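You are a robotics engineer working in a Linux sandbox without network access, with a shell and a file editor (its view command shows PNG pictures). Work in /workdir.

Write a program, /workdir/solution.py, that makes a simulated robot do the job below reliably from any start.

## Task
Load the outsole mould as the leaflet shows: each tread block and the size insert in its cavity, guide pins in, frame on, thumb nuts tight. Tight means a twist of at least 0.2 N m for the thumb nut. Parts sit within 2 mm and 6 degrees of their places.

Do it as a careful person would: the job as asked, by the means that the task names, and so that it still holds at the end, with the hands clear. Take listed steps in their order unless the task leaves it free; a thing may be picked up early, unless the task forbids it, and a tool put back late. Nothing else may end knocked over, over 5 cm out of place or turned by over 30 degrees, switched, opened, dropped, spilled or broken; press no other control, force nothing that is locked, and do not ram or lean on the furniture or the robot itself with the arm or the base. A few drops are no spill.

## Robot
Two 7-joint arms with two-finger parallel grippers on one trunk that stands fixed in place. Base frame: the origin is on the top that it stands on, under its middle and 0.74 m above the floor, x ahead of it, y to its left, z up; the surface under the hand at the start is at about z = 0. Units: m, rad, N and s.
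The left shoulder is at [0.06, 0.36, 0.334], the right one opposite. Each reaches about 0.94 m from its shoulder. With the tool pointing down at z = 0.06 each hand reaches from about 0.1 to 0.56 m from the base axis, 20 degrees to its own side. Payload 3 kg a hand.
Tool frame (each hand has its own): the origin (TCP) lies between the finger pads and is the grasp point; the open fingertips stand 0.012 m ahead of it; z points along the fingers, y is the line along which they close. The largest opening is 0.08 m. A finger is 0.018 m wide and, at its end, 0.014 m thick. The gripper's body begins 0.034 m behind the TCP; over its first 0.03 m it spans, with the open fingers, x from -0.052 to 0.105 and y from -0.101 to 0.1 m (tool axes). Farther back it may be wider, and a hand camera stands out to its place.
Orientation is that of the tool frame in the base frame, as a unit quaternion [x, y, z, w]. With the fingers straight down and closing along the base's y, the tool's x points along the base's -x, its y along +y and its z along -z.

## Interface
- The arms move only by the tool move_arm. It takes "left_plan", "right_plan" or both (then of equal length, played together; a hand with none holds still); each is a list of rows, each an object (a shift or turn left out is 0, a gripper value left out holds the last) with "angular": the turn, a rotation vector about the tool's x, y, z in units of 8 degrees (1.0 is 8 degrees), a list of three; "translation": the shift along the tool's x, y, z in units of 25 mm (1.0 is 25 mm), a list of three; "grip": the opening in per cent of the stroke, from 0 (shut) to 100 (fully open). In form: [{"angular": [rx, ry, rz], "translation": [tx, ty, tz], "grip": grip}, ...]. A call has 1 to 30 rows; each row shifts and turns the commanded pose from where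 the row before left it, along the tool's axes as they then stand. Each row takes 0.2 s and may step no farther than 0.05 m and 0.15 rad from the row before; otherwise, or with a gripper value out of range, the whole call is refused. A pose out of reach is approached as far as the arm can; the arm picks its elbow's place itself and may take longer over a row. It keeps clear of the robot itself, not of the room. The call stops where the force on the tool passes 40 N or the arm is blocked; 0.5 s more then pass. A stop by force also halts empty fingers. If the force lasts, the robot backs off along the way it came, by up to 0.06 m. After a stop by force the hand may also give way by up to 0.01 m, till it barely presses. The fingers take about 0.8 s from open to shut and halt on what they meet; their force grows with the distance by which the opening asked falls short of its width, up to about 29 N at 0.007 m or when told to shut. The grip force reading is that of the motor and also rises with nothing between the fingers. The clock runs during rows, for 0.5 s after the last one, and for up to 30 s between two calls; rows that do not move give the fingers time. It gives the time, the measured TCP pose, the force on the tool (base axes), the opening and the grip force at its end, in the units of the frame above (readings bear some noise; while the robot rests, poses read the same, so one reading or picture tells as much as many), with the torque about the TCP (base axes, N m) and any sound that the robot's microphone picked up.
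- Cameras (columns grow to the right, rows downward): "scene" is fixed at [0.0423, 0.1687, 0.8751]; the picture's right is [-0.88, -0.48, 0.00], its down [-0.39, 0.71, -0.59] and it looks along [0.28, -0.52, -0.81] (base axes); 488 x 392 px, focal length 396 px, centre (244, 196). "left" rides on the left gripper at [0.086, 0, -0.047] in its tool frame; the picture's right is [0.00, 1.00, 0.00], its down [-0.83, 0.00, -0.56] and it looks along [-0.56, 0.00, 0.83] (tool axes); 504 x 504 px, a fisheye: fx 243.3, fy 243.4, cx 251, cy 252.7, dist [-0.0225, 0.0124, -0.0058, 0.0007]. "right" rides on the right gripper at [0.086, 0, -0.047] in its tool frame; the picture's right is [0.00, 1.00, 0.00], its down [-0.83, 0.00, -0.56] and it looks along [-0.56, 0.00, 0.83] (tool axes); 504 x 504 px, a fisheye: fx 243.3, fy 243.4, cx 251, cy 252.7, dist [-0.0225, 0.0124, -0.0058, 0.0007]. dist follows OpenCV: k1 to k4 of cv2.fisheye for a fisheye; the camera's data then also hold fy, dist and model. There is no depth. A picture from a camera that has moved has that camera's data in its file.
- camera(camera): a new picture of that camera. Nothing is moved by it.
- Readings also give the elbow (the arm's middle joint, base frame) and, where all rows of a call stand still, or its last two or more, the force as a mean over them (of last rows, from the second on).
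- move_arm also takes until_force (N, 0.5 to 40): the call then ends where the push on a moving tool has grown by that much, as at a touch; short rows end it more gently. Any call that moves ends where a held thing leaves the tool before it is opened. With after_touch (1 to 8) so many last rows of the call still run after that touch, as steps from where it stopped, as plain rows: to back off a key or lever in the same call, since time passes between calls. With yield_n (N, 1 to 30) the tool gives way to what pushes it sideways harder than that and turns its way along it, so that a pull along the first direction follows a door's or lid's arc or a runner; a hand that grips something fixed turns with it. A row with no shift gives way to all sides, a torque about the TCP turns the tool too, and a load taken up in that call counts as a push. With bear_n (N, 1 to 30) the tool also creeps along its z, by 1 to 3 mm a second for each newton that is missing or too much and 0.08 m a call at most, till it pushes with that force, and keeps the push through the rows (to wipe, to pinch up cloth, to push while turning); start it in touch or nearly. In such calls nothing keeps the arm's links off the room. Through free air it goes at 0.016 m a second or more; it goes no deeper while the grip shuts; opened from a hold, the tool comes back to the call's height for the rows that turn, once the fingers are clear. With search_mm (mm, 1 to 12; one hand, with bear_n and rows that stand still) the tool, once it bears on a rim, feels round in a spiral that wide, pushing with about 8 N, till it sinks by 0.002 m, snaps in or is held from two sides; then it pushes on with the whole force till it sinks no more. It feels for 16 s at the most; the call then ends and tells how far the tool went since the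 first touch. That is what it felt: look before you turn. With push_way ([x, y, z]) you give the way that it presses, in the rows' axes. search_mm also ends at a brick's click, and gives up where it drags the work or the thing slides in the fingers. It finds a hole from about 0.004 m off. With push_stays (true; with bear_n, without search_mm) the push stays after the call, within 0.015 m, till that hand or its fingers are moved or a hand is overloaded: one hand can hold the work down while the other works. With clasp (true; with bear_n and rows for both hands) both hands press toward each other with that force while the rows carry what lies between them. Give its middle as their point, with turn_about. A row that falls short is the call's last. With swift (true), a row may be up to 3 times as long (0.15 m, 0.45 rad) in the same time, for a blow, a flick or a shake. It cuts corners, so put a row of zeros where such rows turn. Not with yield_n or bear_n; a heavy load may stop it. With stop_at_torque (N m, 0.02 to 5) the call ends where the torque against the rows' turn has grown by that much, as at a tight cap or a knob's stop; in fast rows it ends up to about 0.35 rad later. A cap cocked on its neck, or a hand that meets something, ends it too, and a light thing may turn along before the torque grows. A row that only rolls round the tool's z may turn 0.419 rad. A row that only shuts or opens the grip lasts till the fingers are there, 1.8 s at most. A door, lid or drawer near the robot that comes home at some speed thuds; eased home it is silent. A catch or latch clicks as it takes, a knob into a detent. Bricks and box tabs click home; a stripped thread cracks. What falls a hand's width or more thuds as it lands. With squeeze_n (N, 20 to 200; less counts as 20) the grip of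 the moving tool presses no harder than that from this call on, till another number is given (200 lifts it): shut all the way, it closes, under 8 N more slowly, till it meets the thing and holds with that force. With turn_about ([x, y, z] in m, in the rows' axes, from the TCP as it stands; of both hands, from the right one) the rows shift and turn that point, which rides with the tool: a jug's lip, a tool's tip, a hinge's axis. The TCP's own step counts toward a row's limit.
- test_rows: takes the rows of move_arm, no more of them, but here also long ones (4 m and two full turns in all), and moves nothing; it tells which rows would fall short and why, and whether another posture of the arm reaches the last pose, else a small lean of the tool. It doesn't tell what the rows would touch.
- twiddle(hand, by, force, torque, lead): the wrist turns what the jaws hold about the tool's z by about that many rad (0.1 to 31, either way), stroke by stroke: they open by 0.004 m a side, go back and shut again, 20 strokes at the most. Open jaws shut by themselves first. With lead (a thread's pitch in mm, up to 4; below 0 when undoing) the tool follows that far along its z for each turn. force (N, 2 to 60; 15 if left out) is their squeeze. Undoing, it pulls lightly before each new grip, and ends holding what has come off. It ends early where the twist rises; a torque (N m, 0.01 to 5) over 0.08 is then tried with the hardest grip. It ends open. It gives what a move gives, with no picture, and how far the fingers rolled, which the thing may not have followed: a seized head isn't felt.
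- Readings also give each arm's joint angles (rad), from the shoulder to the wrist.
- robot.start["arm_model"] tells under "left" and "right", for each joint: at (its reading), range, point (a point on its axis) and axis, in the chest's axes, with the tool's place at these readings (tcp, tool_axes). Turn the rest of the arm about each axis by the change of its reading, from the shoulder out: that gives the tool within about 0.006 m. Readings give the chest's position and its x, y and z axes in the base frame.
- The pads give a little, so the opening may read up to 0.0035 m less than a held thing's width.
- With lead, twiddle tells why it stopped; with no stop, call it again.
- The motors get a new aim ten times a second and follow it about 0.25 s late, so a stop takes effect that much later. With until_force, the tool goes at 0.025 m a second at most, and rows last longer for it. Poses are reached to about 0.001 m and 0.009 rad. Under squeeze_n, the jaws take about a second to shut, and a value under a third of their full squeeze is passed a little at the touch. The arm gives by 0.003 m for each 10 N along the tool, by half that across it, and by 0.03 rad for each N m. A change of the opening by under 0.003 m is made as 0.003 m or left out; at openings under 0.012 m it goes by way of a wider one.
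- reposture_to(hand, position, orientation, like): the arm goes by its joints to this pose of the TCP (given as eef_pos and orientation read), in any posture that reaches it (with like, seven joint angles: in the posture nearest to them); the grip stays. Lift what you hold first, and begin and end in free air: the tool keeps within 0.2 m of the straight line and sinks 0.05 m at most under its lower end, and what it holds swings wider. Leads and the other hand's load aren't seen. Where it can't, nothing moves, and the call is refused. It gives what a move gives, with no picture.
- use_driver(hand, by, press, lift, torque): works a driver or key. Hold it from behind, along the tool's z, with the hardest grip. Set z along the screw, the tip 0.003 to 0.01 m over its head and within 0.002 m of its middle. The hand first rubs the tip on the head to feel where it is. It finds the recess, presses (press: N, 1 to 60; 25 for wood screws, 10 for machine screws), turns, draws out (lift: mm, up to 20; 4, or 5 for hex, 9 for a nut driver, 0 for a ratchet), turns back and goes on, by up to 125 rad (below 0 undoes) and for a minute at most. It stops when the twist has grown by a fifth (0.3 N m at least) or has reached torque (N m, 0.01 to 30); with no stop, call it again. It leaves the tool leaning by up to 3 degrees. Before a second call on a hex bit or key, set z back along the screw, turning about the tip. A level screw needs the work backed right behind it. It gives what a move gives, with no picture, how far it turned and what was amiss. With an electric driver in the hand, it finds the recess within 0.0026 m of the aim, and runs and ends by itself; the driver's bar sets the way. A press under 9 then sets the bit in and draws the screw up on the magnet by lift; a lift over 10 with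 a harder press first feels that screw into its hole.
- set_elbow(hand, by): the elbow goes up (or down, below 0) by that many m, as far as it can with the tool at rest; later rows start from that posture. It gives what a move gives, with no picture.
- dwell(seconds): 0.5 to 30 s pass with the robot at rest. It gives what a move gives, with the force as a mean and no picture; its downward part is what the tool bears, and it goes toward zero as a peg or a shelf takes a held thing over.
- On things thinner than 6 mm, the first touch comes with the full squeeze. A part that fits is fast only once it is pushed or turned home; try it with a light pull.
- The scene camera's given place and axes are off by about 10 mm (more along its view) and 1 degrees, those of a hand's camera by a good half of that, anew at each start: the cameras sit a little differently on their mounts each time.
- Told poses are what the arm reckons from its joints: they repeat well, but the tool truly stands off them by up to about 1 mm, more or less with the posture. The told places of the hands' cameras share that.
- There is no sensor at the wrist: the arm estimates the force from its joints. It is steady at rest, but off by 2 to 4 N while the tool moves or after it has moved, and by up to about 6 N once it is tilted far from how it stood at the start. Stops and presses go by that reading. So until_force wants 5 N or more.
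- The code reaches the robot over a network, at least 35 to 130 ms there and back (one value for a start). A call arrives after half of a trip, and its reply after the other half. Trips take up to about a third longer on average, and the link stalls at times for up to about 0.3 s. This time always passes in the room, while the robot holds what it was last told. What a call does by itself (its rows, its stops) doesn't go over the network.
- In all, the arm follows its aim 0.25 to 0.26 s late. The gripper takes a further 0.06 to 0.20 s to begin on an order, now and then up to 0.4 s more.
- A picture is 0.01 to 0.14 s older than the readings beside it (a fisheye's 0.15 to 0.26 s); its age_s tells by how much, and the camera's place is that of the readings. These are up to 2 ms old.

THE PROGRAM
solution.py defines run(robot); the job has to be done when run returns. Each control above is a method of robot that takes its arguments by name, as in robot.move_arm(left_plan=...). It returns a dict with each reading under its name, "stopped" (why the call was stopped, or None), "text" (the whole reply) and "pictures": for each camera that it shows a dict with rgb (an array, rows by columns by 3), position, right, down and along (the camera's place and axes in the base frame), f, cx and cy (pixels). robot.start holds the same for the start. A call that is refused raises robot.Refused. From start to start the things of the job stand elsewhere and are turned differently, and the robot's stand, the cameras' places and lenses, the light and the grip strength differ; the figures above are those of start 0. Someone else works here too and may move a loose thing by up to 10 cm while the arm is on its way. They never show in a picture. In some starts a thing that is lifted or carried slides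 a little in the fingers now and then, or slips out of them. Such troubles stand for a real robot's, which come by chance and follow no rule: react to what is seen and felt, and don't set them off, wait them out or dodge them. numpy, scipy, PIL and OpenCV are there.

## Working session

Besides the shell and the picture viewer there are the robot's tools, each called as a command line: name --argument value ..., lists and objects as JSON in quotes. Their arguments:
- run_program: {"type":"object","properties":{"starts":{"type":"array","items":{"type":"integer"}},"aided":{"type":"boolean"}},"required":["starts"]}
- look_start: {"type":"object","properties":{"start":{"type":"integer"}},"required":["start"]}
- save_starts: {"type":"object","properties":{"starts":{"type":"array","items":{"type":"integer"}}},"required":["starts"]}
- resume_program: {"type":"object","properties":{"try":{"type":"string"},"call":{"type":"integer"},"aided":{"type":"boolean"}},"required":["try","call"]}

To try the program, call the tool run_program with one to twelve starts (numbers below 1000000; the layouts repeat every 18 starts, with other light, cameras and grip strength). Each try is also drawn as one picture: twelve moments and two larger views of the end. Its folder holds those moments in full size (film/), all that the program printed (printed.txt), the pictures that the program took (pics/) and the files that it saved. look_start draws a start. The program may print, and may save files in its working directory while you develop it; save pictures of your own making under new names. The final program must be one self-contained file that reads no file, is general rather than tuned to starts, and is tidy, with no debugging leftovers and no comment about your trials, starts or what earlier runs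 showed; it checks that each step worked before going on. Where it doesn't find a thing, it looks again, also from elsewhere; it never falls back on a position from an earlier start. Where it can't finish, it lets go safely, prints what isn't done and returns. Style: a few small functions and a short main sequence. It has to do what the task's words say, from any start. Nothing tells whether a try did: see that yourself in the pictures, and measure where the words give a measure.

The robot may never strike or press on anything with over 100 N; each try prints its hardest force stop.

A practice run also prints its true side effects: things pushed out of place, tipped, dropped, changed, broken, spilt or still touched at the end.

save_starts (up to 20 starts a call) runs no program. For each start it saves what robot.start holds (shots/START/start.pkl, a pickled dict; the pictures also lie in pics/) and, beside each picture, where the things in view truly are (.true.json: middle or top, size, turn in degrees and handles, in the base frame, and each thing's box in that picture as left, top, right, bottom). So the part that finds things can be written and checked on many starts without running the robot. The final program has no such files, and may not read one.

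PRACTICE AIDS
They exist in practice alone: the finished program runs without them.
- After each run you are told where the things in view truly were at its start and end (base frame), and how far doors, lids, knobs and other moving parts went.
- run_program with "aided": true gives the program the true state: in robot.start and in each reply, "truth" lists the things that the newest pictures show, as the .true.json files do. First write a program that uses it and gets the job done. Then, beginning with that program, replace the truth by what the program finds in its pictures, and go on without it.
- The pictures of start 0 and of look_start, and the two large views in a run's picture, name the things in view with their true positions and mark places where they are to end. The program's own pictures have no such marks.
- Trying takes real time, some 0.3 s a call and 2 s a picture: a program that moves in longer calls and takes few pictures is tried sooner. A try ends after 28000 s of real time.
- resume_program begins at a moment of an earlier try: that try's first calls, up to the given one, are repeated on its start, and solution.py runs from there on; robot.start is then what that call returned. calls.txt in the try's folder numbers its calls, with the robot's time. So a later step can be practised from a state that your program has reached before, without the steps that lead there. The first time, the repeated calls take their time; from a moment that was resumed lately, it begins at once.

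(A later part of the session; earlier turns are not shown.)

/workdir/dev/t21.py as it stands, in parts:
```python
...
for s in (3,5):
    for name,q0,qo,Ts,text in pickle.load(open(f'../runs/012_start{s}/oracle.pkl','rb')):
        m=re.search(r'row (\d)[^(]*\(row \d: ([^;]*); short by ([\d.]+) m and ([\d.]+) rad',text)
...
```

run_program --starts '[20,25,27,31,34,35]' --aided true

```text
start 20: the program ran to its end; ended at 2006 s after 838 calls; force stops 0; side effects: none; picture: runs/028_start20/film.png
truly, at the start (base frame, m): orange tread block middle [0.393, -0.561, 0.01], turned -152.0 degrees; black tread block middle [0.415, -0.686, 0.01], turned -68.0 degrees; grey tread block middle [0.082, -0.668, 0.01], turned 180.0 degrees; grey tread block middle [0.056, -0.588, 0.01], turned -104.0 degrees; black tread block middle [0.136, -0.019, 0.01], turned 139.0 degrees; black tread block middle [0.222, -0.1, 0.01], turned 51.0 degrees; orange tread block middle [0.323, -0.015, 0.01], turned -20.0 degrees; grey tread block middle [0.24, -0.609, 0.01], turned -144.0 degrees; black tread block middle [0.13, -0.14, 0.01], turned -99.0 degrees; black tread block middle [0.402, -0.138, 0.01], turned -134.0 degrees; orange tread block middle [0.126, -0.579, 0.01], turned -145.0 degrees; brass size insert middle [0.129, -0.226, 0.008], turned 74.0 degrees; blue mould frame middle [0.412, -0.353, 0.016], turned -90.0 degrees; guide pin middle [0.468, -0.058, 0.027], turned 90.0 degrees; guide pin middle [0.468, -0.642, 0.027], turned 90.0 degrees; thumb nut middle [0.417, -0.243, 0.013], turned -4.0 degrees
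truly, at the end (base frame, m): orange tread block middle [0.25, -0.464, 0.024], turned -90.0 degrees; black tread block middle [0.415, -0.686, 0.01], turned -68.0 degrees; grey tread block middle [0.267, -0.432, 0.024], turned -90.0 degrees; grey tread block middle [0.224, -0.398, 0.024], turned -90.0 degrees; black tread block middle [0.136, -0.019, 0.01], turned 139.0 degrees; black tread block middle [0.222, -0.1, 0.01], turned 51.0 degrees; orange tread block middle [0.323, -0.015, 0.01], turned -20.0 degrees; grey tread block middle [0.229, -0.28, 0.024], turned -90.0 degrees; black tread block middle [0.26, -0.28, 0.024], turned -90.0 degrees; black tread block middle [0.402, -0.138, 0.01], turned -134.0 degrees; orange tread block middle [0.126, -0.579, 0.01], turned -145.0 degrees; brass size insert middle [0.413, -0.3, 0.008], turned -12.0 degrees; blue mould frame middle [0.412, -0.355, 0.016], turned -93.0 degrees; guide pin middle [0.425, -0.223, 0.025], turned 80.0 degrees; guide pin middle [0.468, -0.642, 0.027], turned 90.0 degrees; thumb nut middle [0.417, -0.244, 0.013], turned 2.0 degrees
end call 834 t 1993
Not done: size insert, heel guide pin
 real 3374 s, in calls 1905 s

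start 25: the program ran to its end; ended at 3660 s after 1279 calls; force stops 0; side effects: none; picture: runs/028_start25/film.png
truly, at the start (base frame, m): orange tread block middle [0.515, -0.381, 0.01], turned 149.0 degrees; black tread block middle [0.364, -0.346, 0.01], turned 133.0 degrees; grey tread block middle [0.228, -0.333, 0.01], turned -101.0 degrees; grey tread block middle [0.053, -0.133, 0.01], turned 60.0 degrees; black tread block middle [0.305, 0.236, 0.01], turned -86.0 degrees; black tread block middle [0.228, 0.167, 0.01], turned -150.0 degrees; orange tread block middle [0.131, 0.225, 0.01], turned -114.0 degrees; grey tread block middle [0.294, -0.375, 0.01], turned 98.0 degrees; black tread block middle [0.091, 0.054, 0.01], turned -54.0 degrees; black tread block middle [0.394, 0.271, 0.01], turned -60.0 degrees; orange tread block middle [0.292, -0.267, 0.01], turned 163.0 degrees; brass size insert middle [0.103, -0.04, 0.008], turned 131.0 degrees; blue mould frame middle [0.412, -0.049, 0.016], turned -91.0 degrees; guide pin middle [0.468, 0.242, 0.027], turned 90.0 degrees; guide pin middle [0.468, -0.342, 0.027], turned 90.0 degrees; thumb nut middle [0.388, 0.154, 0.009], turned 173.0 degrees
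truly, at the end (base frame, m): orange tread block middle [0.347, 0.121, 0.013], turned -3.0 degrees; black tread block middle [0.364, -0.346, 0.01], turned 133.0 degrees; grey tread block middle [0.212, -0.169, 0.03], turned 164.0 degrees; grey tread block middle [0.223, -0.098, 0.024], turned -90.0 degrees; black tread block middle [0.305, 0.236, 0.01], turned -86.0 degrees; black tread block middle [0.227, 0.165, 0.01], turned -150.0 degrees; orange tread block middle [0.131, 0.225, 0.01], turned -114.0 degrees; grey tread block middle [0.396, 0.003, 0.01], turned 82.0 degrees; black tread block middle [0.261, 0.019, 0.024], turned -90.0 degrees; black tread block middle [0.394, 0.271, 0.01], turned -60.0 degrees; orange tread block middle [0.292, -0.267, 0.01], turned 163.0 degrees; brass size insert middle [0.242, -0.02, 0.022], turned -90.0 degrees; blue mould frame middle [0.413, -0.05, 0.016], turned -92.0 degrees; guide pin middle [0.305, 0.161, 0.005], turned -135.0 degrees; guide pin middle [0.468, -0.342, 0.027], turned 90.0 degrees; thumb nut middle [0.093, 0.07, 0.009], turned -46.0 degrees
end call 1275 t 3651
Not done: near breast block, far front block, toe block, heel guide pin
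 real 6406 s, in calls 3436 s

start 27: the program ran to its end; ended at 5856 s after 1949 calls; force stops 4, the hardest at 60 N; side effects: none; picture: runs/028_start27/film.png
truly, at the start (base frame, m): orange tread block middle [0.589, -0.321, 0.01], turned -52.0 degrees; black tread block middle [0.348, -0.257, 0.01], turned 17.0 degrees; grey tread block middle [0.098, -0.075, 0.01], turned -87.0 degrees; grey tread block middle [0.066, -0.18, 0.01], turned 29.0 degrees; black tread block middle [0.277, 0.169, 0.01], turned -89.0 degrees; black tread block middle [0.565, 0.259, 0.01], turned 44.0 degrees; orange tread block middle [0.475, 0.291, 0.01], turned 50.0 degrees; grey tread block middle [0.14, -0.243, 0.01], turned -17.0 degrees; black tread block middle [0.09, 0.123, 0.01], turned 73.0 degrees; black tread block middle [0.394, 0.284, 0.01], turned -137.0 degrees; orange tread block middle [0.327, -0.326, 0.01], turned -21.0 degrees; brass size insert middle [0.205, 0.234, 0.008], turned -74.0 degrees; blue mould frame middle [0.418, -0.05, 0.016], turned -90.0 degrees; guide pin middle [0.468, 0.242, 0.027], turned 90.0 degrees; guide pin middle [0.468, -0.342, 0.027], turned 90.0 degrees; thumb nut middle [0.183, 0.168, 0.009], turned -146.0 degrees
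truly, at the end (base frame, m): orange tread block middle [0.249, -0.164, 0.024], turned -91.0 degrees; black tread block middle [0.348, -0.257, 0.01], turned 17.0 degrees; grey tread block middle [0.223, -0.063, 0.027], turned -74.0 degrees; grey tread block middle [0.437, -0.243, 0.017], turned 89.0 degrees; black tread block middle [0.277, 0.169, 0.01], turned -89.0 degrees; black tread block middle [0.565, 0.259, 0.01], turned 44.0 degrees; orange tread block middle [0.475, 0.291, 0.01], turned 50.0 degrees; grey tread block middle [0.224, -0.26, 0.01], turned -82.0 degrees; black tread block middle [0.261, 0.019, 0.024], turned -90.0 degrees; black tread block middle [0.394, 0.284, 0.01], turned -137.0 degrees; orange tread block middle [0.327, -0.326, 0.01], turned -21.0 degrees; brass size insert middle [0.382, -0.042, 0.028], turned 46.0 degrees; blue mould frame middle [0.431, -0.074, 0.016], turned -87.0 degrees; guide pin middle [0.069, 0.068, 0.005], turned 95.0 degrees; guide pin middle [0.467, -0.342, 0.027], turned 114.0 degrees; thumb nut middle [0.183, 0.168, 0.009], turned -146.0 degrees
end call 1945 t 5844
Not done: size insert, near breast block, near ball block, far front block, heel guide pin
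 real 9595 s, in calls 5346 s

start 31: the program ran to its end; ended at 6358 s after 2051 calls; force stops 1, the hardest at 40 N; side effects: none; picture: runs/028_start31/film.png
truly, at the start (base frame, m): orange tread block middle [0.371, -0.245, 0.01], turned -97.0 degrees; black tread block middle [0.335, -0.317, 0.01], turned -177.0 degrees; grey tread block middle [0.399, -0.339, 0.01], turned -17.0 degrees; grey tread block middle [0.221, -0.296, 0.01], turned 150.0 degrees; black tread block middle [0.216, 0.239, 0.01], turned 83.0 degrees; black tread block middle [-0.019, 0.143, 0.01], turned -82.0 degrees; orange tread block middle [0.129, 0.015, 0.01], turned 32.0 degrees; grey tread block middle [0.568, -0.38, 0.01], turned -111.0 degrees; black tread block middle [0.411, 0.173, 0.01], turned -78.0 degrees; black tread block middle [0.293, 0.159, 0.01], turned 10.0 degrees; orange tread block middle [0.119, -0.207, 0.01], turned 70.0 degrees; brass size insert middle [0.241, 0.177, 0.008], turned 7.0 degrees; blue mould frame middle [0.418, -0.05, 0.016], turned -90.0 degrees; guide pin middle [0.468, 0.242, 0.027], turned 90.0 degrees; guide pin middle [0.468, -0.342, 0.027], turned 90.0 degrees; thumb nut middle [0.323, 0.168, 0.009], turned -119.0 degrees
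truly, at the end (base frame, m): orange tread block middle [0.249, -0.164, 0.024], turned -90.0 degrees; black tread block middle [0.335, -0.317, 0.01], turned -177.0 degrees; grey tread block middle [0.265, -0.044, 0.03], turned 140.0 degrees; grey tread block middle [0.34, -0.005, 0.025], turned -90.0 degrees; black tread block middle [0.216, 0.239, 0.01], turned 83.0 degrees; black tread block middle [-0.019, 0.143, 0.01], turned -82.0 degrees; orange tread block middle [0.13, 0.014, 0.01], turned 31.0 degrees; grey tread block middle [0.382, -0.094, 0.014], turned 111.0 degrees; black tread block middle [0.26, 0.019, 0.024], turned -90.0 degrees; black tread block middle [0.232, 0.187, 0.01], turned 7.0 degrees; orange tread block middle [0.119, -0.207, 0.01], turned 70.0 degrees; brass size insert middle [0.242, -0.02, 0.022], turned -90.0 degrees; blue mould frame middle [0.418, -0.05, 0.016], turned -90.0 degrees; guide pin middle [0.296, 0.08, 0.026], turned 145.0 degrees; guide pin middle [0.468, -0.342, 0.027], turned 90.0 degrees; thumb nut middle [0.323, 0.168, 0.009], turned -119.0 degrees
end call 2046 t 6349
Not done: near breast block, near ball block, far front block
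 real 10258 s, in calls 5765 s

start 34: the program ran to its end; ended at 4968 s after 1509 calls; force stops 0; side effects: none; picture: runs/028_start34/film.png
truly, at the start (base frame, m): black tread block middle [0.308, -0.413, 0.01], turned 68.0 degrees; grey tread block middle [0.048, -0.141, 0.01], turned -81.0 degrees; grey tread block middle [0.295, -0.34, 0.01], turned 150.0 degrees; black tread block middle [0.211, 0.177, 0.01], turned -152.0 degrees; black tread block middle [0.368, 0.172, 0.01], turned -171.0 degrees; orange tread block middle [0.296, 0.205, 0.01], turned -23.0 degrees; grey tread block middle [0.36, -0.262, 0.01], turned -70.0 degrees; black tread block middle [0.431, 0.298, 0.01], turned -154.0 degrees; orange tread block middle [0.204, -0.346, 0.01], turned 134.0 degrees; brass size insert middle [0.526, 0.304, 0.008], turned 122.0 degrees; blue mould frame middle [0.418, -0.05, 0.016], turned -90.0 degrees; guide pin middle [0.468, 0.242, 0.027], turned 90.0 degrees; guide pin middle [0.468, -0.342, 0.027], turned 90.0 degrees; thumb nut middle [0.339, -0.078, 0.013], turned -90.0 degrees; thumb nut middle [0.432, -0.068, 0.009], turned 152.0 degrees; left instep block middle [0.42, 0.373, 0.024], turned -177.0 degrees
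truly, at the end (base frame, m): orange tread block middle [0.41, -0.114, 0.013], turned 21.0 degrees; black tread block middle [0.308, -0.413, 0.01], turned 68.0 degrees; grey tread block middle [0.305, -0.078, 0.03], turned -45.0 degrees; black tread block middle [0.211, 0.177, 0.01], turned -152.0 degrees; black tread block middle [0.368, 0.172, 0.01], turned -171.0 degrees; orange tread block middle [0.296, 0.205, 0.01], turned -23.0 degrees; grey tread block middle [0.464, 0.049, 0.03], turned -45.0 degrees; black tread block middle [0.43, -0.29, 0.01], turned 162.0 degrees; black tread block middle [0.431, 0.298, 0.01], turned -154.0 degrees; orange tread block middle [0.204, -0.346, 0.01], turned 134.0 degrees; blue mould frame middle [0.417, -0.051, 0.016], turned -90.0 degrees; guide pin middle [0.284, 0.093, 0.025], turned 172.0 degrees; guide pin middle [0.468, -0.342, 0.027], turned 90.0 degrees; thumb nut middle [0.338, -0.078, 0.013], turned -90.0 degrees; thumb nut middle [0.433, -0.076, 0.011], turned 151.0 degrees; card tube middle [0.335, -0.483, 0.08], turned 90.0 degrees
end call 1505 t 4959
Not done: far breast block, near breast block, near ball block, far front block, toe block, heel guide pin
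 real 8367 s, in calls 4436 s

start 35: the program ran to its end; ended at 2013 s after 785 calls; force stops 1, the hardest at 40 N; side effects: none; picture: runs/028_start35/film.png
truly, at the start (base frame, m): orange tread block middle [0.07, -0.6, 0.01], turned 161.0 degrees; black tread block middle [0.246, -0.569, 0.01], turned -42.0 degrees; grey tread block middle [0.37, -0.586, 0.01], turned 36.0 degrees; grey tread block middle [0.297, -0.701, 0.01], turned -159.0 degrees; black tread block middle [0.303, -0.136, 0.01], turned -115.0 degrees; orange tread block middle [0.216, -0.046, 0.01], turned 105.0 degrees; grey tread block middle [0.069, -0.519, 0.01], turned 15.0 degrees; black tread block middle [0.554, -0.076, 0.01], turned 135.0 degrees; black tread block middle [0.625, -0.021, 0.01], turned -74.0 degrees; orange tread block middle [0.366, -0.659, 0.01], turned -117.0 degrees; brass size insert middle [0.321, -0.06, 0.008], turned -27.0 degrees; blue mould frame middle [0.418, -0.35, 0.016], turned -90.0 degrees; guide pin middle [0.468, -0.058, 0.027], turned 90.0 degrees; guide pin middle [0.468, -0.642, 0.027], turned 90.0 degrees; thumb nut middle [0.392, -0.157, 0.009], turned 59.0 degrees; thumb nut middle [0.398, -0.568, 0.009], turned -62.0 degrees
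truly, at the end (base frame, m): orange tread block middle [0.251, -0.464, 0.024], turned -90.0 degrees; black tread block middle [0.246, -0.569, 0.01], turned -42.0 degrees; grey tread block middle [0.267, -0.432, 0.024], turned -90.0 degrees; grey tread block middle [0.435, -0.53, 0.009], turned -120.0 degrees; black tread block middle [0.1, -0.098, 0.01], turned -48.0 degrees; black tread block middle [0.303, -0.136, 0.01], turned -115.0 degrees; orange tread block middle [0.216, -0.045, 0.01], turned 104.0 degrees; grey tread block middle [0.228, -0.28, 0.024], turned -90.0 degrees; black tread block middle [0.26, -0.281, 0.024], turned -91.0 degrees; black tread block middle [0.625, -0.021, 0.01], turned -74.0 degrees; orange tread block middle [0.306, -0.619, 0.01], turned 2.0 degrees; brass size insert middle [0.242, -0.32, 0.022], turned -90.0 degrees; blue mould frame middle [0.418, -0.35, 0.016], turned -90.0 degrees; guide pin middle [0.338, -0.055, 0.005], turned -102.0 degrees; guide pin middle [0.468, -0.642, 0.027], turned 90.0 degrees; thumb nut middle [0.392, -0.157, 0.009], turned 59.0 degrees
end call 782 t 2008
Not done: near ball block, heel guide pin
 real 3505 s, in calls 1895 s
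```

```bash
cd /workdir/runs && sed -n '/^size insert call/,$p' 028_start20/log.txt | grep -v -e '^   mould' -e 'down ' -e 'height ' | cut -c1-175 | head -150
```

```text
size insert call 51 t 105
   relay size insert left tilt 22 22 slant 0 0 width 34 1.2 0.9 0.5 
   confirm size insert 0.01 [6.2 -3.7 -0.0 | 0.0 -0.0 -13.7] TRUE none
size insert: it is not where it was seen
size insert call 55 t 117
   noticed size insert 0.85 [-141. -175.    8.]
   relay size insert left tilt 12 12 slant 0 0 width 34 0.8 1.0 0.4 
   confirm size insert 0.72 [-0.8 -0.4 -0.0 | 0.1 -0.0 -0.1] TRUE [-0.3  1.2  0. ] yaw 1 tilt 0
   grip 33.7 of 34.0 [-0.7 0.1 -0.3 | -0.1 -0.1 -0.0]
size insert call 69 t 139
   direct size insert left tilt 12 12 slant 0 0 width 22 0.5 0.4 1.4 
   confirm size insert 0.64 [0.9 -0.7 -0.1 | 0.0 0.0 0.3] TRUE [ 1.2 -0.4  0.1] yaw 1 tilt 0
   grip 21.5 of 22.0 [0.2 -0.0 0.2 | 0.0 0.1 0.1]
   DROP frame [-88. 149. 174.] call 77
size insert: dropped on purpose
size insert call 79 t 162
   examined size insert 0.64 slant 173 [-49.8 167.9   8.7] 3 True TRUE [ 0.8  0.  -0.7] yaw -0 tilt 180
   relay size insert left tilt 15 60 slant 173 99 width 41 0.4 1.0 1.0 
   confirm size insert 0.65 [0.7 0.0 0.1 | -0.3 0.4 -0.3] TRUE [ 0.1  0.2 -1.2] yaw -1 tilt 180
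   grip 0.0 of 41.0 [-4.4 -0.5 -16.0 | -0.4 -0.1 -0.3]
size insert: it is not between the fingers
size insert call 93 t 197
   spots [(107, -58, 168), (105, -60, 155), (58, -39, 163), (49, -97, 51), (17, -152, 92), (13, -99, 77)] call 110
   examined size insert 0.30 slant 106 [-43.8 164.4  15. ] 3 True TRUE [ 4.3  6.  -7. ] yaw -12 tilt 180
   examined size insert 0.30 slant 110 [-89.9 121.8  16. ] 3 False TRUE none
   examined size insert 0.44 slant 179 [-142.2   54.9    8.7] 3 False TRUE none
   examined size insert 0.75 slant 180 [-50.6 168.8   8.2] 3 True TRUE [-0.2 -0.8 -0.2] yaw 1 tilt 180
size insert: it is out of reach
size insert call 148 t 354
   spots [(110, -56, 169), (106, -60, 155), (60, -40, 161), (57, -98, 51), (17, -154, 94), (14, -98, 77)] call 166
   examined size insert 0.33 slant 53 [-50.2 154.7  23.9] 3 False TRUE [ 14.   -0.3 -15.9] yaw 95 tilt 180
   examined size insert 0.30 slant 36 [-91.7 180.5  35.7] 3 False TRUE [ -7.6  15.1 -22.7] yaw 176 tilt 90
   examined size insert 0.25 slant 112 [-92.5 112.5  15.5] 3 False TRUE none
   examined size insert 0.78 slant 179 [-50.7 168.6   7.6] 3 True TRUE [ 0.1 -0.9  0.4] yaw 1 tilt 180
size insert: it is out of reach
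size insert call 200 t 509
   noticed size insert 0.81 [-50. 167.   8.]
   direct size insert left tilt 12 12 slant 0 0 width 22 0.5 1.2 1.4 
   confirm size insert 0.53 [-2.6 -3.5 -0.3 | 0.0 -0.1 177.7] TRUE [1.  0.5 0.3] yaw 3 tilt 180
size insert: it is not where it was seen
size insert call 206 t 538
   noticed size insert 0.78 [-49. 166.   8.]
   direct size insert left tilt 12 12 slant 0 0 width 22 0.5 1.2 1.4 
   confirm size insert 0.53 [-4.6 -6.1 -0.0 | 0.0 0.0 178.8] TRUE [ 0.2 -0.3  0. ] yaw 1 tilt 180
size insert: it is not where it was seen
size insert call 210 t 544
   noticed size insert 0.80 [-49. 166.   8.]
   direct size insert left tilt 12 12 slant 0 0 width 22 0.5 1.1 1.4 
   confirm size insert 0.58 [-1.0 -1.4 -0.2 | 0.0 0.0 0.6] TRUE [ 1.1 -0.6  0.2] yaw 180 tilt 180
size insert: it is not where it was seen
Stopped: the size insert could not be loaded.
far breast block call 214 t 551
   direct far breast block left tilt 0 0 slant 0 0 width 10 0.0 0.6 0.9 
   confirm far breast block 0.81 [0.3 -0.5 -0.6 | 0.1 -0.2 0.3] TRUE [1.1 0.3 0.6] yaw -1 tilt 0
   grip 9.2 of 10.0 [-0.2 -0.2 0.3 | -0.0 -0.2 -0.1]
   DROP table [-13. 184. 124.] call 223
far breast block: dropped on purpose
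far breast block call 225 t 573
   noticed far breast block 0.87 [-13. 175.  10.]
   direct far breast block left tilt 0 0 slant 0 0 width 10 0.0 0.5 0.9 
   confirm far breast block 0.78 [-0.1 0.5 -0.3 | 0.0 -0.1 0.2] TRUE [-0.2  0.3  0.3] yaw -0 tilt 0
   grip 0.0 of 10.0 [-0.5 -0.6 -5.4 | -0.2 0.1 0.2]
far breast block: it is not between the fingers
far breast block call 232 t 583
   noticed far breast block 0.91 [-13. 174.  10.]
   direct far breast block left tilt 0 0 slant 0 0 width 10 0.0 0.9 1.0 
   confirm far breast block 0.76 [-0.3 0.4 -0.3 | -0.0 0.0 0.1] TRUE [-0.2  0.6  0.3] yaw -0 tilt 0
   grip 0.0 of 10.0 [0.6 0.9 -5.2 | -0.0 -0.0 0.0]
far breast block: it is not between the fingers
far breast block call 240 t 598
   noticed far breast block 0.88 [-13. 175.  10.]
   noticed size insert 0.71 [-50. 167.   8.]
   relay far breast block left tilt 0 0 slant 0 0 width 15 0.6 0.8 0.3 
   confirm far breast block 0.79 [-0.1 1.1 -0.4 | -0.0 -0.1 -0.5] TRUE [-0.3  0.8  0.4] yaw -0 tilt 0
   grip 13.5 of 14.7 [0.4 0.3 0.1 | 0.0 -0.2 -0.0]
far breast block call 254 t 624
   direct far breast block left tilt 0 0 slant 0 0 width 10 0.0 0.3 0.9 
   confirm far breast block 0.85 [-0.2 0.0 -0.5 | -0.0 -0.1 0.3] TRUE [0.1 0.2 0.5] yaw -0 tilt 0
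   grip 9.2 of 10.0 [-0.3 -0.2 0.0 | 0.0 -0.1 0.2]
near breast block call 271 t 651
   direct near breast block right tilt 28 28 slant 0 0 width 16 1.4 0.4 1.4 
   confirm near breast block 0.76 [-0.8 0.4 0.1 | 0.0 -0.0 0.1] TRUE [-0.3 -0.1 -0.1] yaw 0 tilt 0
   grip 14.9 of 16.0 [-0.3 0.1 0.0 | -0.3 -0.1 0.2]
   DROP table [-139.  122.  142.] call 281
near breast block: dropped on purpose
near breast block call 283 t 673
   examined near breast block 0.30 slant 106 [-112.    89.5   22.1] 3 True TRUE none
   examined near breast block 0.45 slant 151 [-98.2  71.4   7.6] 1 False TRUE none
   spots [(66, -141, 124), (42, -173, 122), (28, -155, 99), (13, -54, 169), (10, 51, 55)] call 315
   examined near breast block 0.73 slant 61 [-113.3  111.4    5.2] 3 False TRUE none
   examined near breast block 0.53 slant 54 [-114.1  108.8    5.4] 3 False TRUE none
   examined near breast block 0.31 slant 54 [-112.8  109.9    5.5] 3 False TRUE none
   examined near breast block 0.38 slant 113 [-150.1  132.    21.3] 3 True TRUE [-9.9 -3.1  8.7] yaw 32 tilt 0
   examined near breast block 0.46 slant 176 [-149.3  119.7   20.3] 3 True TRUE [ 2.4 -2.3  9.7] yaw -107 tilt 0
   relay near breast block right tilt 45 28 slant 176 107 width 39 0.6 0.9 0.4 
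   confirm near breast block 0.52 [-1.1 0.5 -0.0 | 0.5 0.2 -2.1] TRUE [ 3.  -3.2  9.7] yaw -109 tilt 0
   grip 29.7 of 38.8 [1.5 -0.0 -2.7 | -0.1 0.1 0.0]
near breast block call 342 t 860
   noticed near breast block 0.84 [-206.   55.   10.]
   direct near breast block left tilt 12 12 slant 0 0 width 16 0.8 0.3 0.8 
   confirm near breast block 0.82 [0.1 -1.7 -0.3 | 0.1 0.1 1.0] TRUE [1.3 0.5 0.3] yaw -1 tilt 0
   grip 14.9 of 16.0 [0.4 0.2 0.0 | 0.1 -0.1 -0.2]
near ball block call 364 t 894
   direct near ball block right tilt 38 38 slant 0 0 width 16 1.8 0.9 1.1 
   confirm near ball block 0.66 [2.0 0.4 -0.1 | -0.0 0.0 1.0] TRUE [-0.6  0.6  0.1] yaw -1 tilt 0
   grip 14.5 of 16.0 [0.2 0.4 -0.1 | -0.1 0.2 0.1]
   REFUSED 376 reposture_to it found no way there; nothing moved
   REFUSED 377 reposture_to it found no way there; nothing moved
   REFUSED 379 reposture_to it found no way there; nothing moved
   REFUSED 380 reposture_to it found no way there; nothing moved
   REFUSED 381 reposture_to it found no way there; nothing moved
   REFUSED 382 reposture_to it found no way there; nothing moved
   DROP table [271.  23. 166.] call 384
near ball block: dropped on purpose
near ball block call 386 t 921
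   examined near ball block 0.46 slant 124 [ 381.9 -125.3    6.7] 1 True TRUE none
   examined near ball block 0.74 slant 125 [244.4  48.5  11.6] 3 True TRUE [-0.1 -1.3  0.4] yaw -0 tilt 125
   relay near ball block right tilt 15 60 slant 125 50 width 48 0.3 0.5 1.0 
   confirm near ball block 0.76 [0.7 0.3 1.2 | 1.0 -0.4 -0.0] TRUE [-0.1  0.1 -0.8] yaw -1 tilt 125
   grip 42.9 of 47.9 [-0.9 -0.7 -0.2 | -0.2 -0.0 -0.1]
near ball block call 415 t 995
   noticed near ball block 0.84 [248. -38.  10.]
   direct near ball block right tilt 38 38 slant 0 0 width 16 1.8 0.5 1.1 
   confirm near ball block 0.76 [1.2 -0.0 0.0 | -0.0 0.0 -0.0] TRUE [-0.3  0.2 -0. ] yaw 0 tilt 0
   grip 14.9 of 16.0 [0.2 -0.5 0.0 | -0.1 0.0 0.0]
far front block call 434 t 1024
   direct far front block right tilt 15 15 slant 0 0 width 16 0.9 0.8 1.4 
   confirm far front block 0.83 [-0.7 0.8 -0.4 | -0.1 -0.0 0.0] TRUE [-0.3 -0.5  0.4] yaw 1 tilt 0
   grip 14.9 of 16.0 [0.2 0.1 -0.5 | -0.1 -0.1 0.2]
   DROP table [191.  47. 117.] call 444
far front block: dropped on purpose
far front block call 446 t 1048
   examined far front block 0.54 slant 131 [195.5 131.9  14.3] 1 True TRUE [-6.3  4.5 -3.3] yaw 117 tilt 152
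   examined far front block 0.46 slant 53 [ 379.9 -143.8   27.8] 2 False TRUE none
   examined far front block 0.39 slant 52 [ 379.5 -142.9   28.3] 2 False TRUE none
   spots [(66, 190, 109), (54, 216, 110), (41, 172, 114), (38, -138, 241), (35, 210, 113), (32, 114, 130), (32, 142, 100), (30, 137, 228)] call 476
   examined far front block 0.29 slant 147 [197.8 151.1  25.2] 3 True TRUE [ -2.5 -13.4 -15.2] yaw 143 tilt 0
   examined far front block 0.24 slant 106 [148.8 101.5  22.2] 3 False TRUE none
   examined far front block 0.25 slant 108 [199.2 142.2  25.1] 3 True TRUE [  6.4 -11.9 -15.1] yaw 129 tilt 0
   examined far front block 0.40 slant 52 [-111.3  256.3   21.7] 3 True TRUE none
   examined far front block 0.30 slant 90 [-96.2 198.6  20.4] 3 True TRUE [-25.7  10.5  -7.4] yaw -129 tilt 90
   examined far front block 0.31 slant 15 [136.1 108.6  15.8] 3 False TRUE none
   examined far front block 0.18 slant 73 [128.2 164.8  27.5] 3 True TRUE none
   examined far front block 0.40 slant 108 [186.1 126.2  19.5] 3 True TRUE [-0.5 -4.9 -8.5] yaw 49 tilt 152
   relay far front block right tilt 15 60 slant 108 95 width 25 2.6 0.6 1.2 
   confirm far front block 0.50 [2.7 1.7 2.1 | -1.6 -0.3 -2.4] TRUE [ 2.7 -7.3 -9.7] yaw 47 tilt 152
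   grip 25.7 of 25.3 [0.6 0.3 0.2 | 0.1 -0.1 0.2]
far front block call 527 t 1337
   noticed far front block 0.88 [255. -13.  10.]
   direct far front block right tilt 28 28 slant 0 0 width 10 1.1 0.5 1.4 
```

```bash
cd /workdir/dev && cat > drops.py <<'E'
import sys,re,glob
for f in sorted(glob.glob('/workdir/runs/%s_*/log.txt'%sys.argv[1])):
    print('==',f.split('/')[-2]); cur=None; line=''
    for l in open(f):
        m=re.match(r'([a-z ]+) call (\d+)',l)
        if m and not l.startswith(' '):
            if m[1]!=cur:
                if line: print(line)
                cur=m[1]; line='%-18s%s:'%(cur,m[2])
            continue
        if 'DROP' in l: line+=' DROP(%s %s)'%(l.split()[1],l.split()[-1])
        elif 'SLIP' in l: line+=' SLIP(%s)'%l.split()[-1]
        elif l.startswith('   relay') or l.startswith('   direct'):
            m=re.search(r'(relay|direct) (.*?) (left|right) .*slant (\d+) (\d+)',l); line+=' %s%s%s'%(m[1][0].upper(),'' if m[2]==cur else '['+m[2]+']','' if m[4]=='0' else '%s>%s'%(m[4],m[5]))
        elif l.startswith('Stopped'): line+=' FAILED'
        elif cur and not l.startswith(' ') and ':' in l and 'purpose' not in l and 'Not done' not in l:
            t=l.split(':',1)[1].strip(); line+=' '+{'it is not where it was seen':'(moved)','it is not between the fingers':'(miss)','it is out of reach':'(reach)','it is not to be seen':'(unseen)','the fingers have no room there':'(room)'}.get(t,'('+t[:40]+')')
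    print(line)
E
python drops.py 028; echo; grep -c SLIP ../runs/0{19,20,26,28}_*/log.txt | tr '\n' ' ' | sed 's#../runs/##g;s#/log.txt##g'
```

```text
== 028_start20
size insert       51: R (moved) R D DROP(frame 77) R173>99 (miss) (reach) (reach) D (moved) D (moved) D (moved) FAILED
far breast block  214: D DROP(table 223) D (miss) D (miss) R D
near breast block 271: D DROP(table 281) R176>107 D
near ball block   364: D DROP(table 384) R125>50 D
far front block   434: D DROP(table 444) R108>95 D
toe block         549: D DROP(frame 559) D
heel guide pin    579: D DROP(frame 591) (reach) (reach) (reach) (reach) (reach) (reach) (reach) (reach) FAILED
end               834:
== 028_start25
size insert       55: R1>0 D DROP(frame 75) R88>40 D
far breast block  117: D DROP(table 127) R90>53 R90>62 D
near breast block 193: D DROP(table 205) R129>54 (moved) (unseen) (unseen) FAILED
near ball block   386: D DROP(frame 395) D
far front block   450: R D DROP(mould 471) R127>45 (moved) (unseen) (unseen) FAILED
toe block         747: D DROP(table 757) R[far thumb nut]2>0 (reach) (reach) (reach) (reach) (reach) (reach) (reach) FAILED
heel guide pin    924: D DROP(table 933) R91>90 (moved) R91>91 (moved) R91>90 (moved) R91>90 (moved) R91>90 (unseen) R87>0 (moved) R87>0 (moved) FAILED
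end               1275:
== 028_start27
size insert       52: D DROP(frame 62) R (moved) R (moved) R (moved) R (moved) R (moved) R (room) R (moved) R (moved) FAILED
far breast block  99: D DROP(frame 110) R125>73 R90>45 D
near breast block 178: D DROP(frame 189) (unseen) (unseen) FAILED
near ball block   523: D DROP(mould 532) R145>65 (moved) R127>59 (moved) R108>63 (moved) (unseen) R72>28 (moved) R125>86 (moved) R124>79 (moved) R124>85 (moved) FAILED
far front block   946: D DROP(table 953) (unseen) R125>43 R108>99 (moved) R127>61 (moved) R126>60 (moved) R88>41 (miss) R125>60 (moved) R71>55 (moved) FAILED
toe block         1764: R D DROP(mould 1788) D
heel guide pin    1808: D DROP(table 1819) (reach) R68>0 (moved) R68>0 D (moved) R54>0 (moved) R18>0 (moved) R54>0 (moved) R54>0 (moved) FAILED
end               1945:
== 028_start31
size insert       55: D DROP(table 63) R17>0 D (moved) D (moved) R179>104 R90>30 D
far breast block  157: D DROP(mould 166) R179>108 R131>71 D
near breast block 283: D DROP(table 294) R127>45 (moved) (unseen) (reach) (reach) (reach) (reach) (reach) R126>100 (moved) FAILED
near ball block   922: D DROP(table 930) R109>34 (moved) R91>6 (moved) R89>63 (moved) R90>15 (moved) R89>14 (moved) R107>25 (moved) R128>88 (moved) R108>23 (moved) FAILED
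far front block   1517: D DROP(table 1524) (reach) R90>5 (moved) R72>0 (moved) R138>56 (moved) R128>53 (moved) (reach) (reach) (reach) FAILED
toe block         1730: (unseen) D DROP(mould 1852) R18>0 D
heel guide pin    1891: D DROP(mould 1902) R92>90 R90>90 R88>0 D
end               2046:
== 028_start34
size insert       48: D DROP(frame 58) D1>0
far breast block  111: R D DROP(table 138) (unseen) (unseen) FAILED
near breast block 318: D DROP(frame 328) (unseen) (unseen) FAILED
near ball block   578: D DROP(mould 588) (unseen) (unseen) FAILED
far front block   808: D (moved) D (moved) D (moved) D (moved) D (moved) D (moved) D (moved) D (moved) D (moved) FAILED
toe block         845: D DROP(frame 852) R67>33 (miss) R[far thumb nut] SLIP(964) (it slipped out of the right hand) (reach) (reach) (reach) (reach) (reach) (reach) FAILED
heel guide pin    1186: D DROP(table 1197) R77>0 (moved) (reach) (reach) (reach) (reach) (unseen) (unseen) FAILED
end               1505:
== 028_start35
size insert       48: D DROP(table 57) R90>90 R90>15 D
far breast block  117: D DROP(table 127) D (miss) D
near breast block 157: R D DROP(table 182) R130>45 (moved) R133>48 D
near ball block   231: R D DROP(table 257) R[far heel block] (reach) (reach) (reach) (reach) (reach) (reach) FAILED
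far front block   401: D DROP(table 409) R179>96 R88>6 D
toe block         500: D DROP(frame 509) R (moved) R (moved) D7>0 (moved) D
heel guide pin    628: D DROP(table 640) (reach) (reach) (reach) (reach) R53>0 (moved) R52>0 (moved) R53>0 (moved) R53>0 (moved) FAILED
end               782:

019_start0:0 019_start1:0 019_start11:3 019_start12:2 019_start2:0 019_start5:5 019_start6:0 019_start8:0 020_start11:0 020_start15:0 020_start3:0 020_start4:0 020_start6:0 020_start8:0 026_start11:0 026_start12:1 026_start15:0 026_start3:0 026_start5:0 026_start6:0 028_start20:0 028_start25:0 028_start27:0 028_start31:0 028_start34:1 028_start35:0 
```

```bash
cd /workdir && ls && wc -l src/* && cat build.sh
```

```text
build.sh
dev
pics
runs
shots
solution.py
src
src_026
start0
truth.py
v
  178 src/a_geometry.py
  102 src/b_parts.py
  231 src/c_vision.py
  368 src/d_arms.py
  186 src/e_cell.py
  195 src/f_search.py
  213 src/g_handling.py
  183 src/h_moves.py
  112 src/i_frame.py
   14 src/y_debug.py
  104 src/z_main.py
 1886 total
#!/bin/bash
# build.sh [main-file]: dev build (src + recording harness);  build.sh final: the self-contained file
cd /workdir
if [ "$1" = final ]; then cat src/[a-y]_*.py src/z_main.py | grep -v '#DBG' > solution.py; exit; fi
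cat src/[a-y]_*.py ${1:-src/z_main.py} > dev/main.py
cat > solution.py <<'S'
import sys
sys.path.insert(0,'/workdir/dev')
from harness import run
S
```

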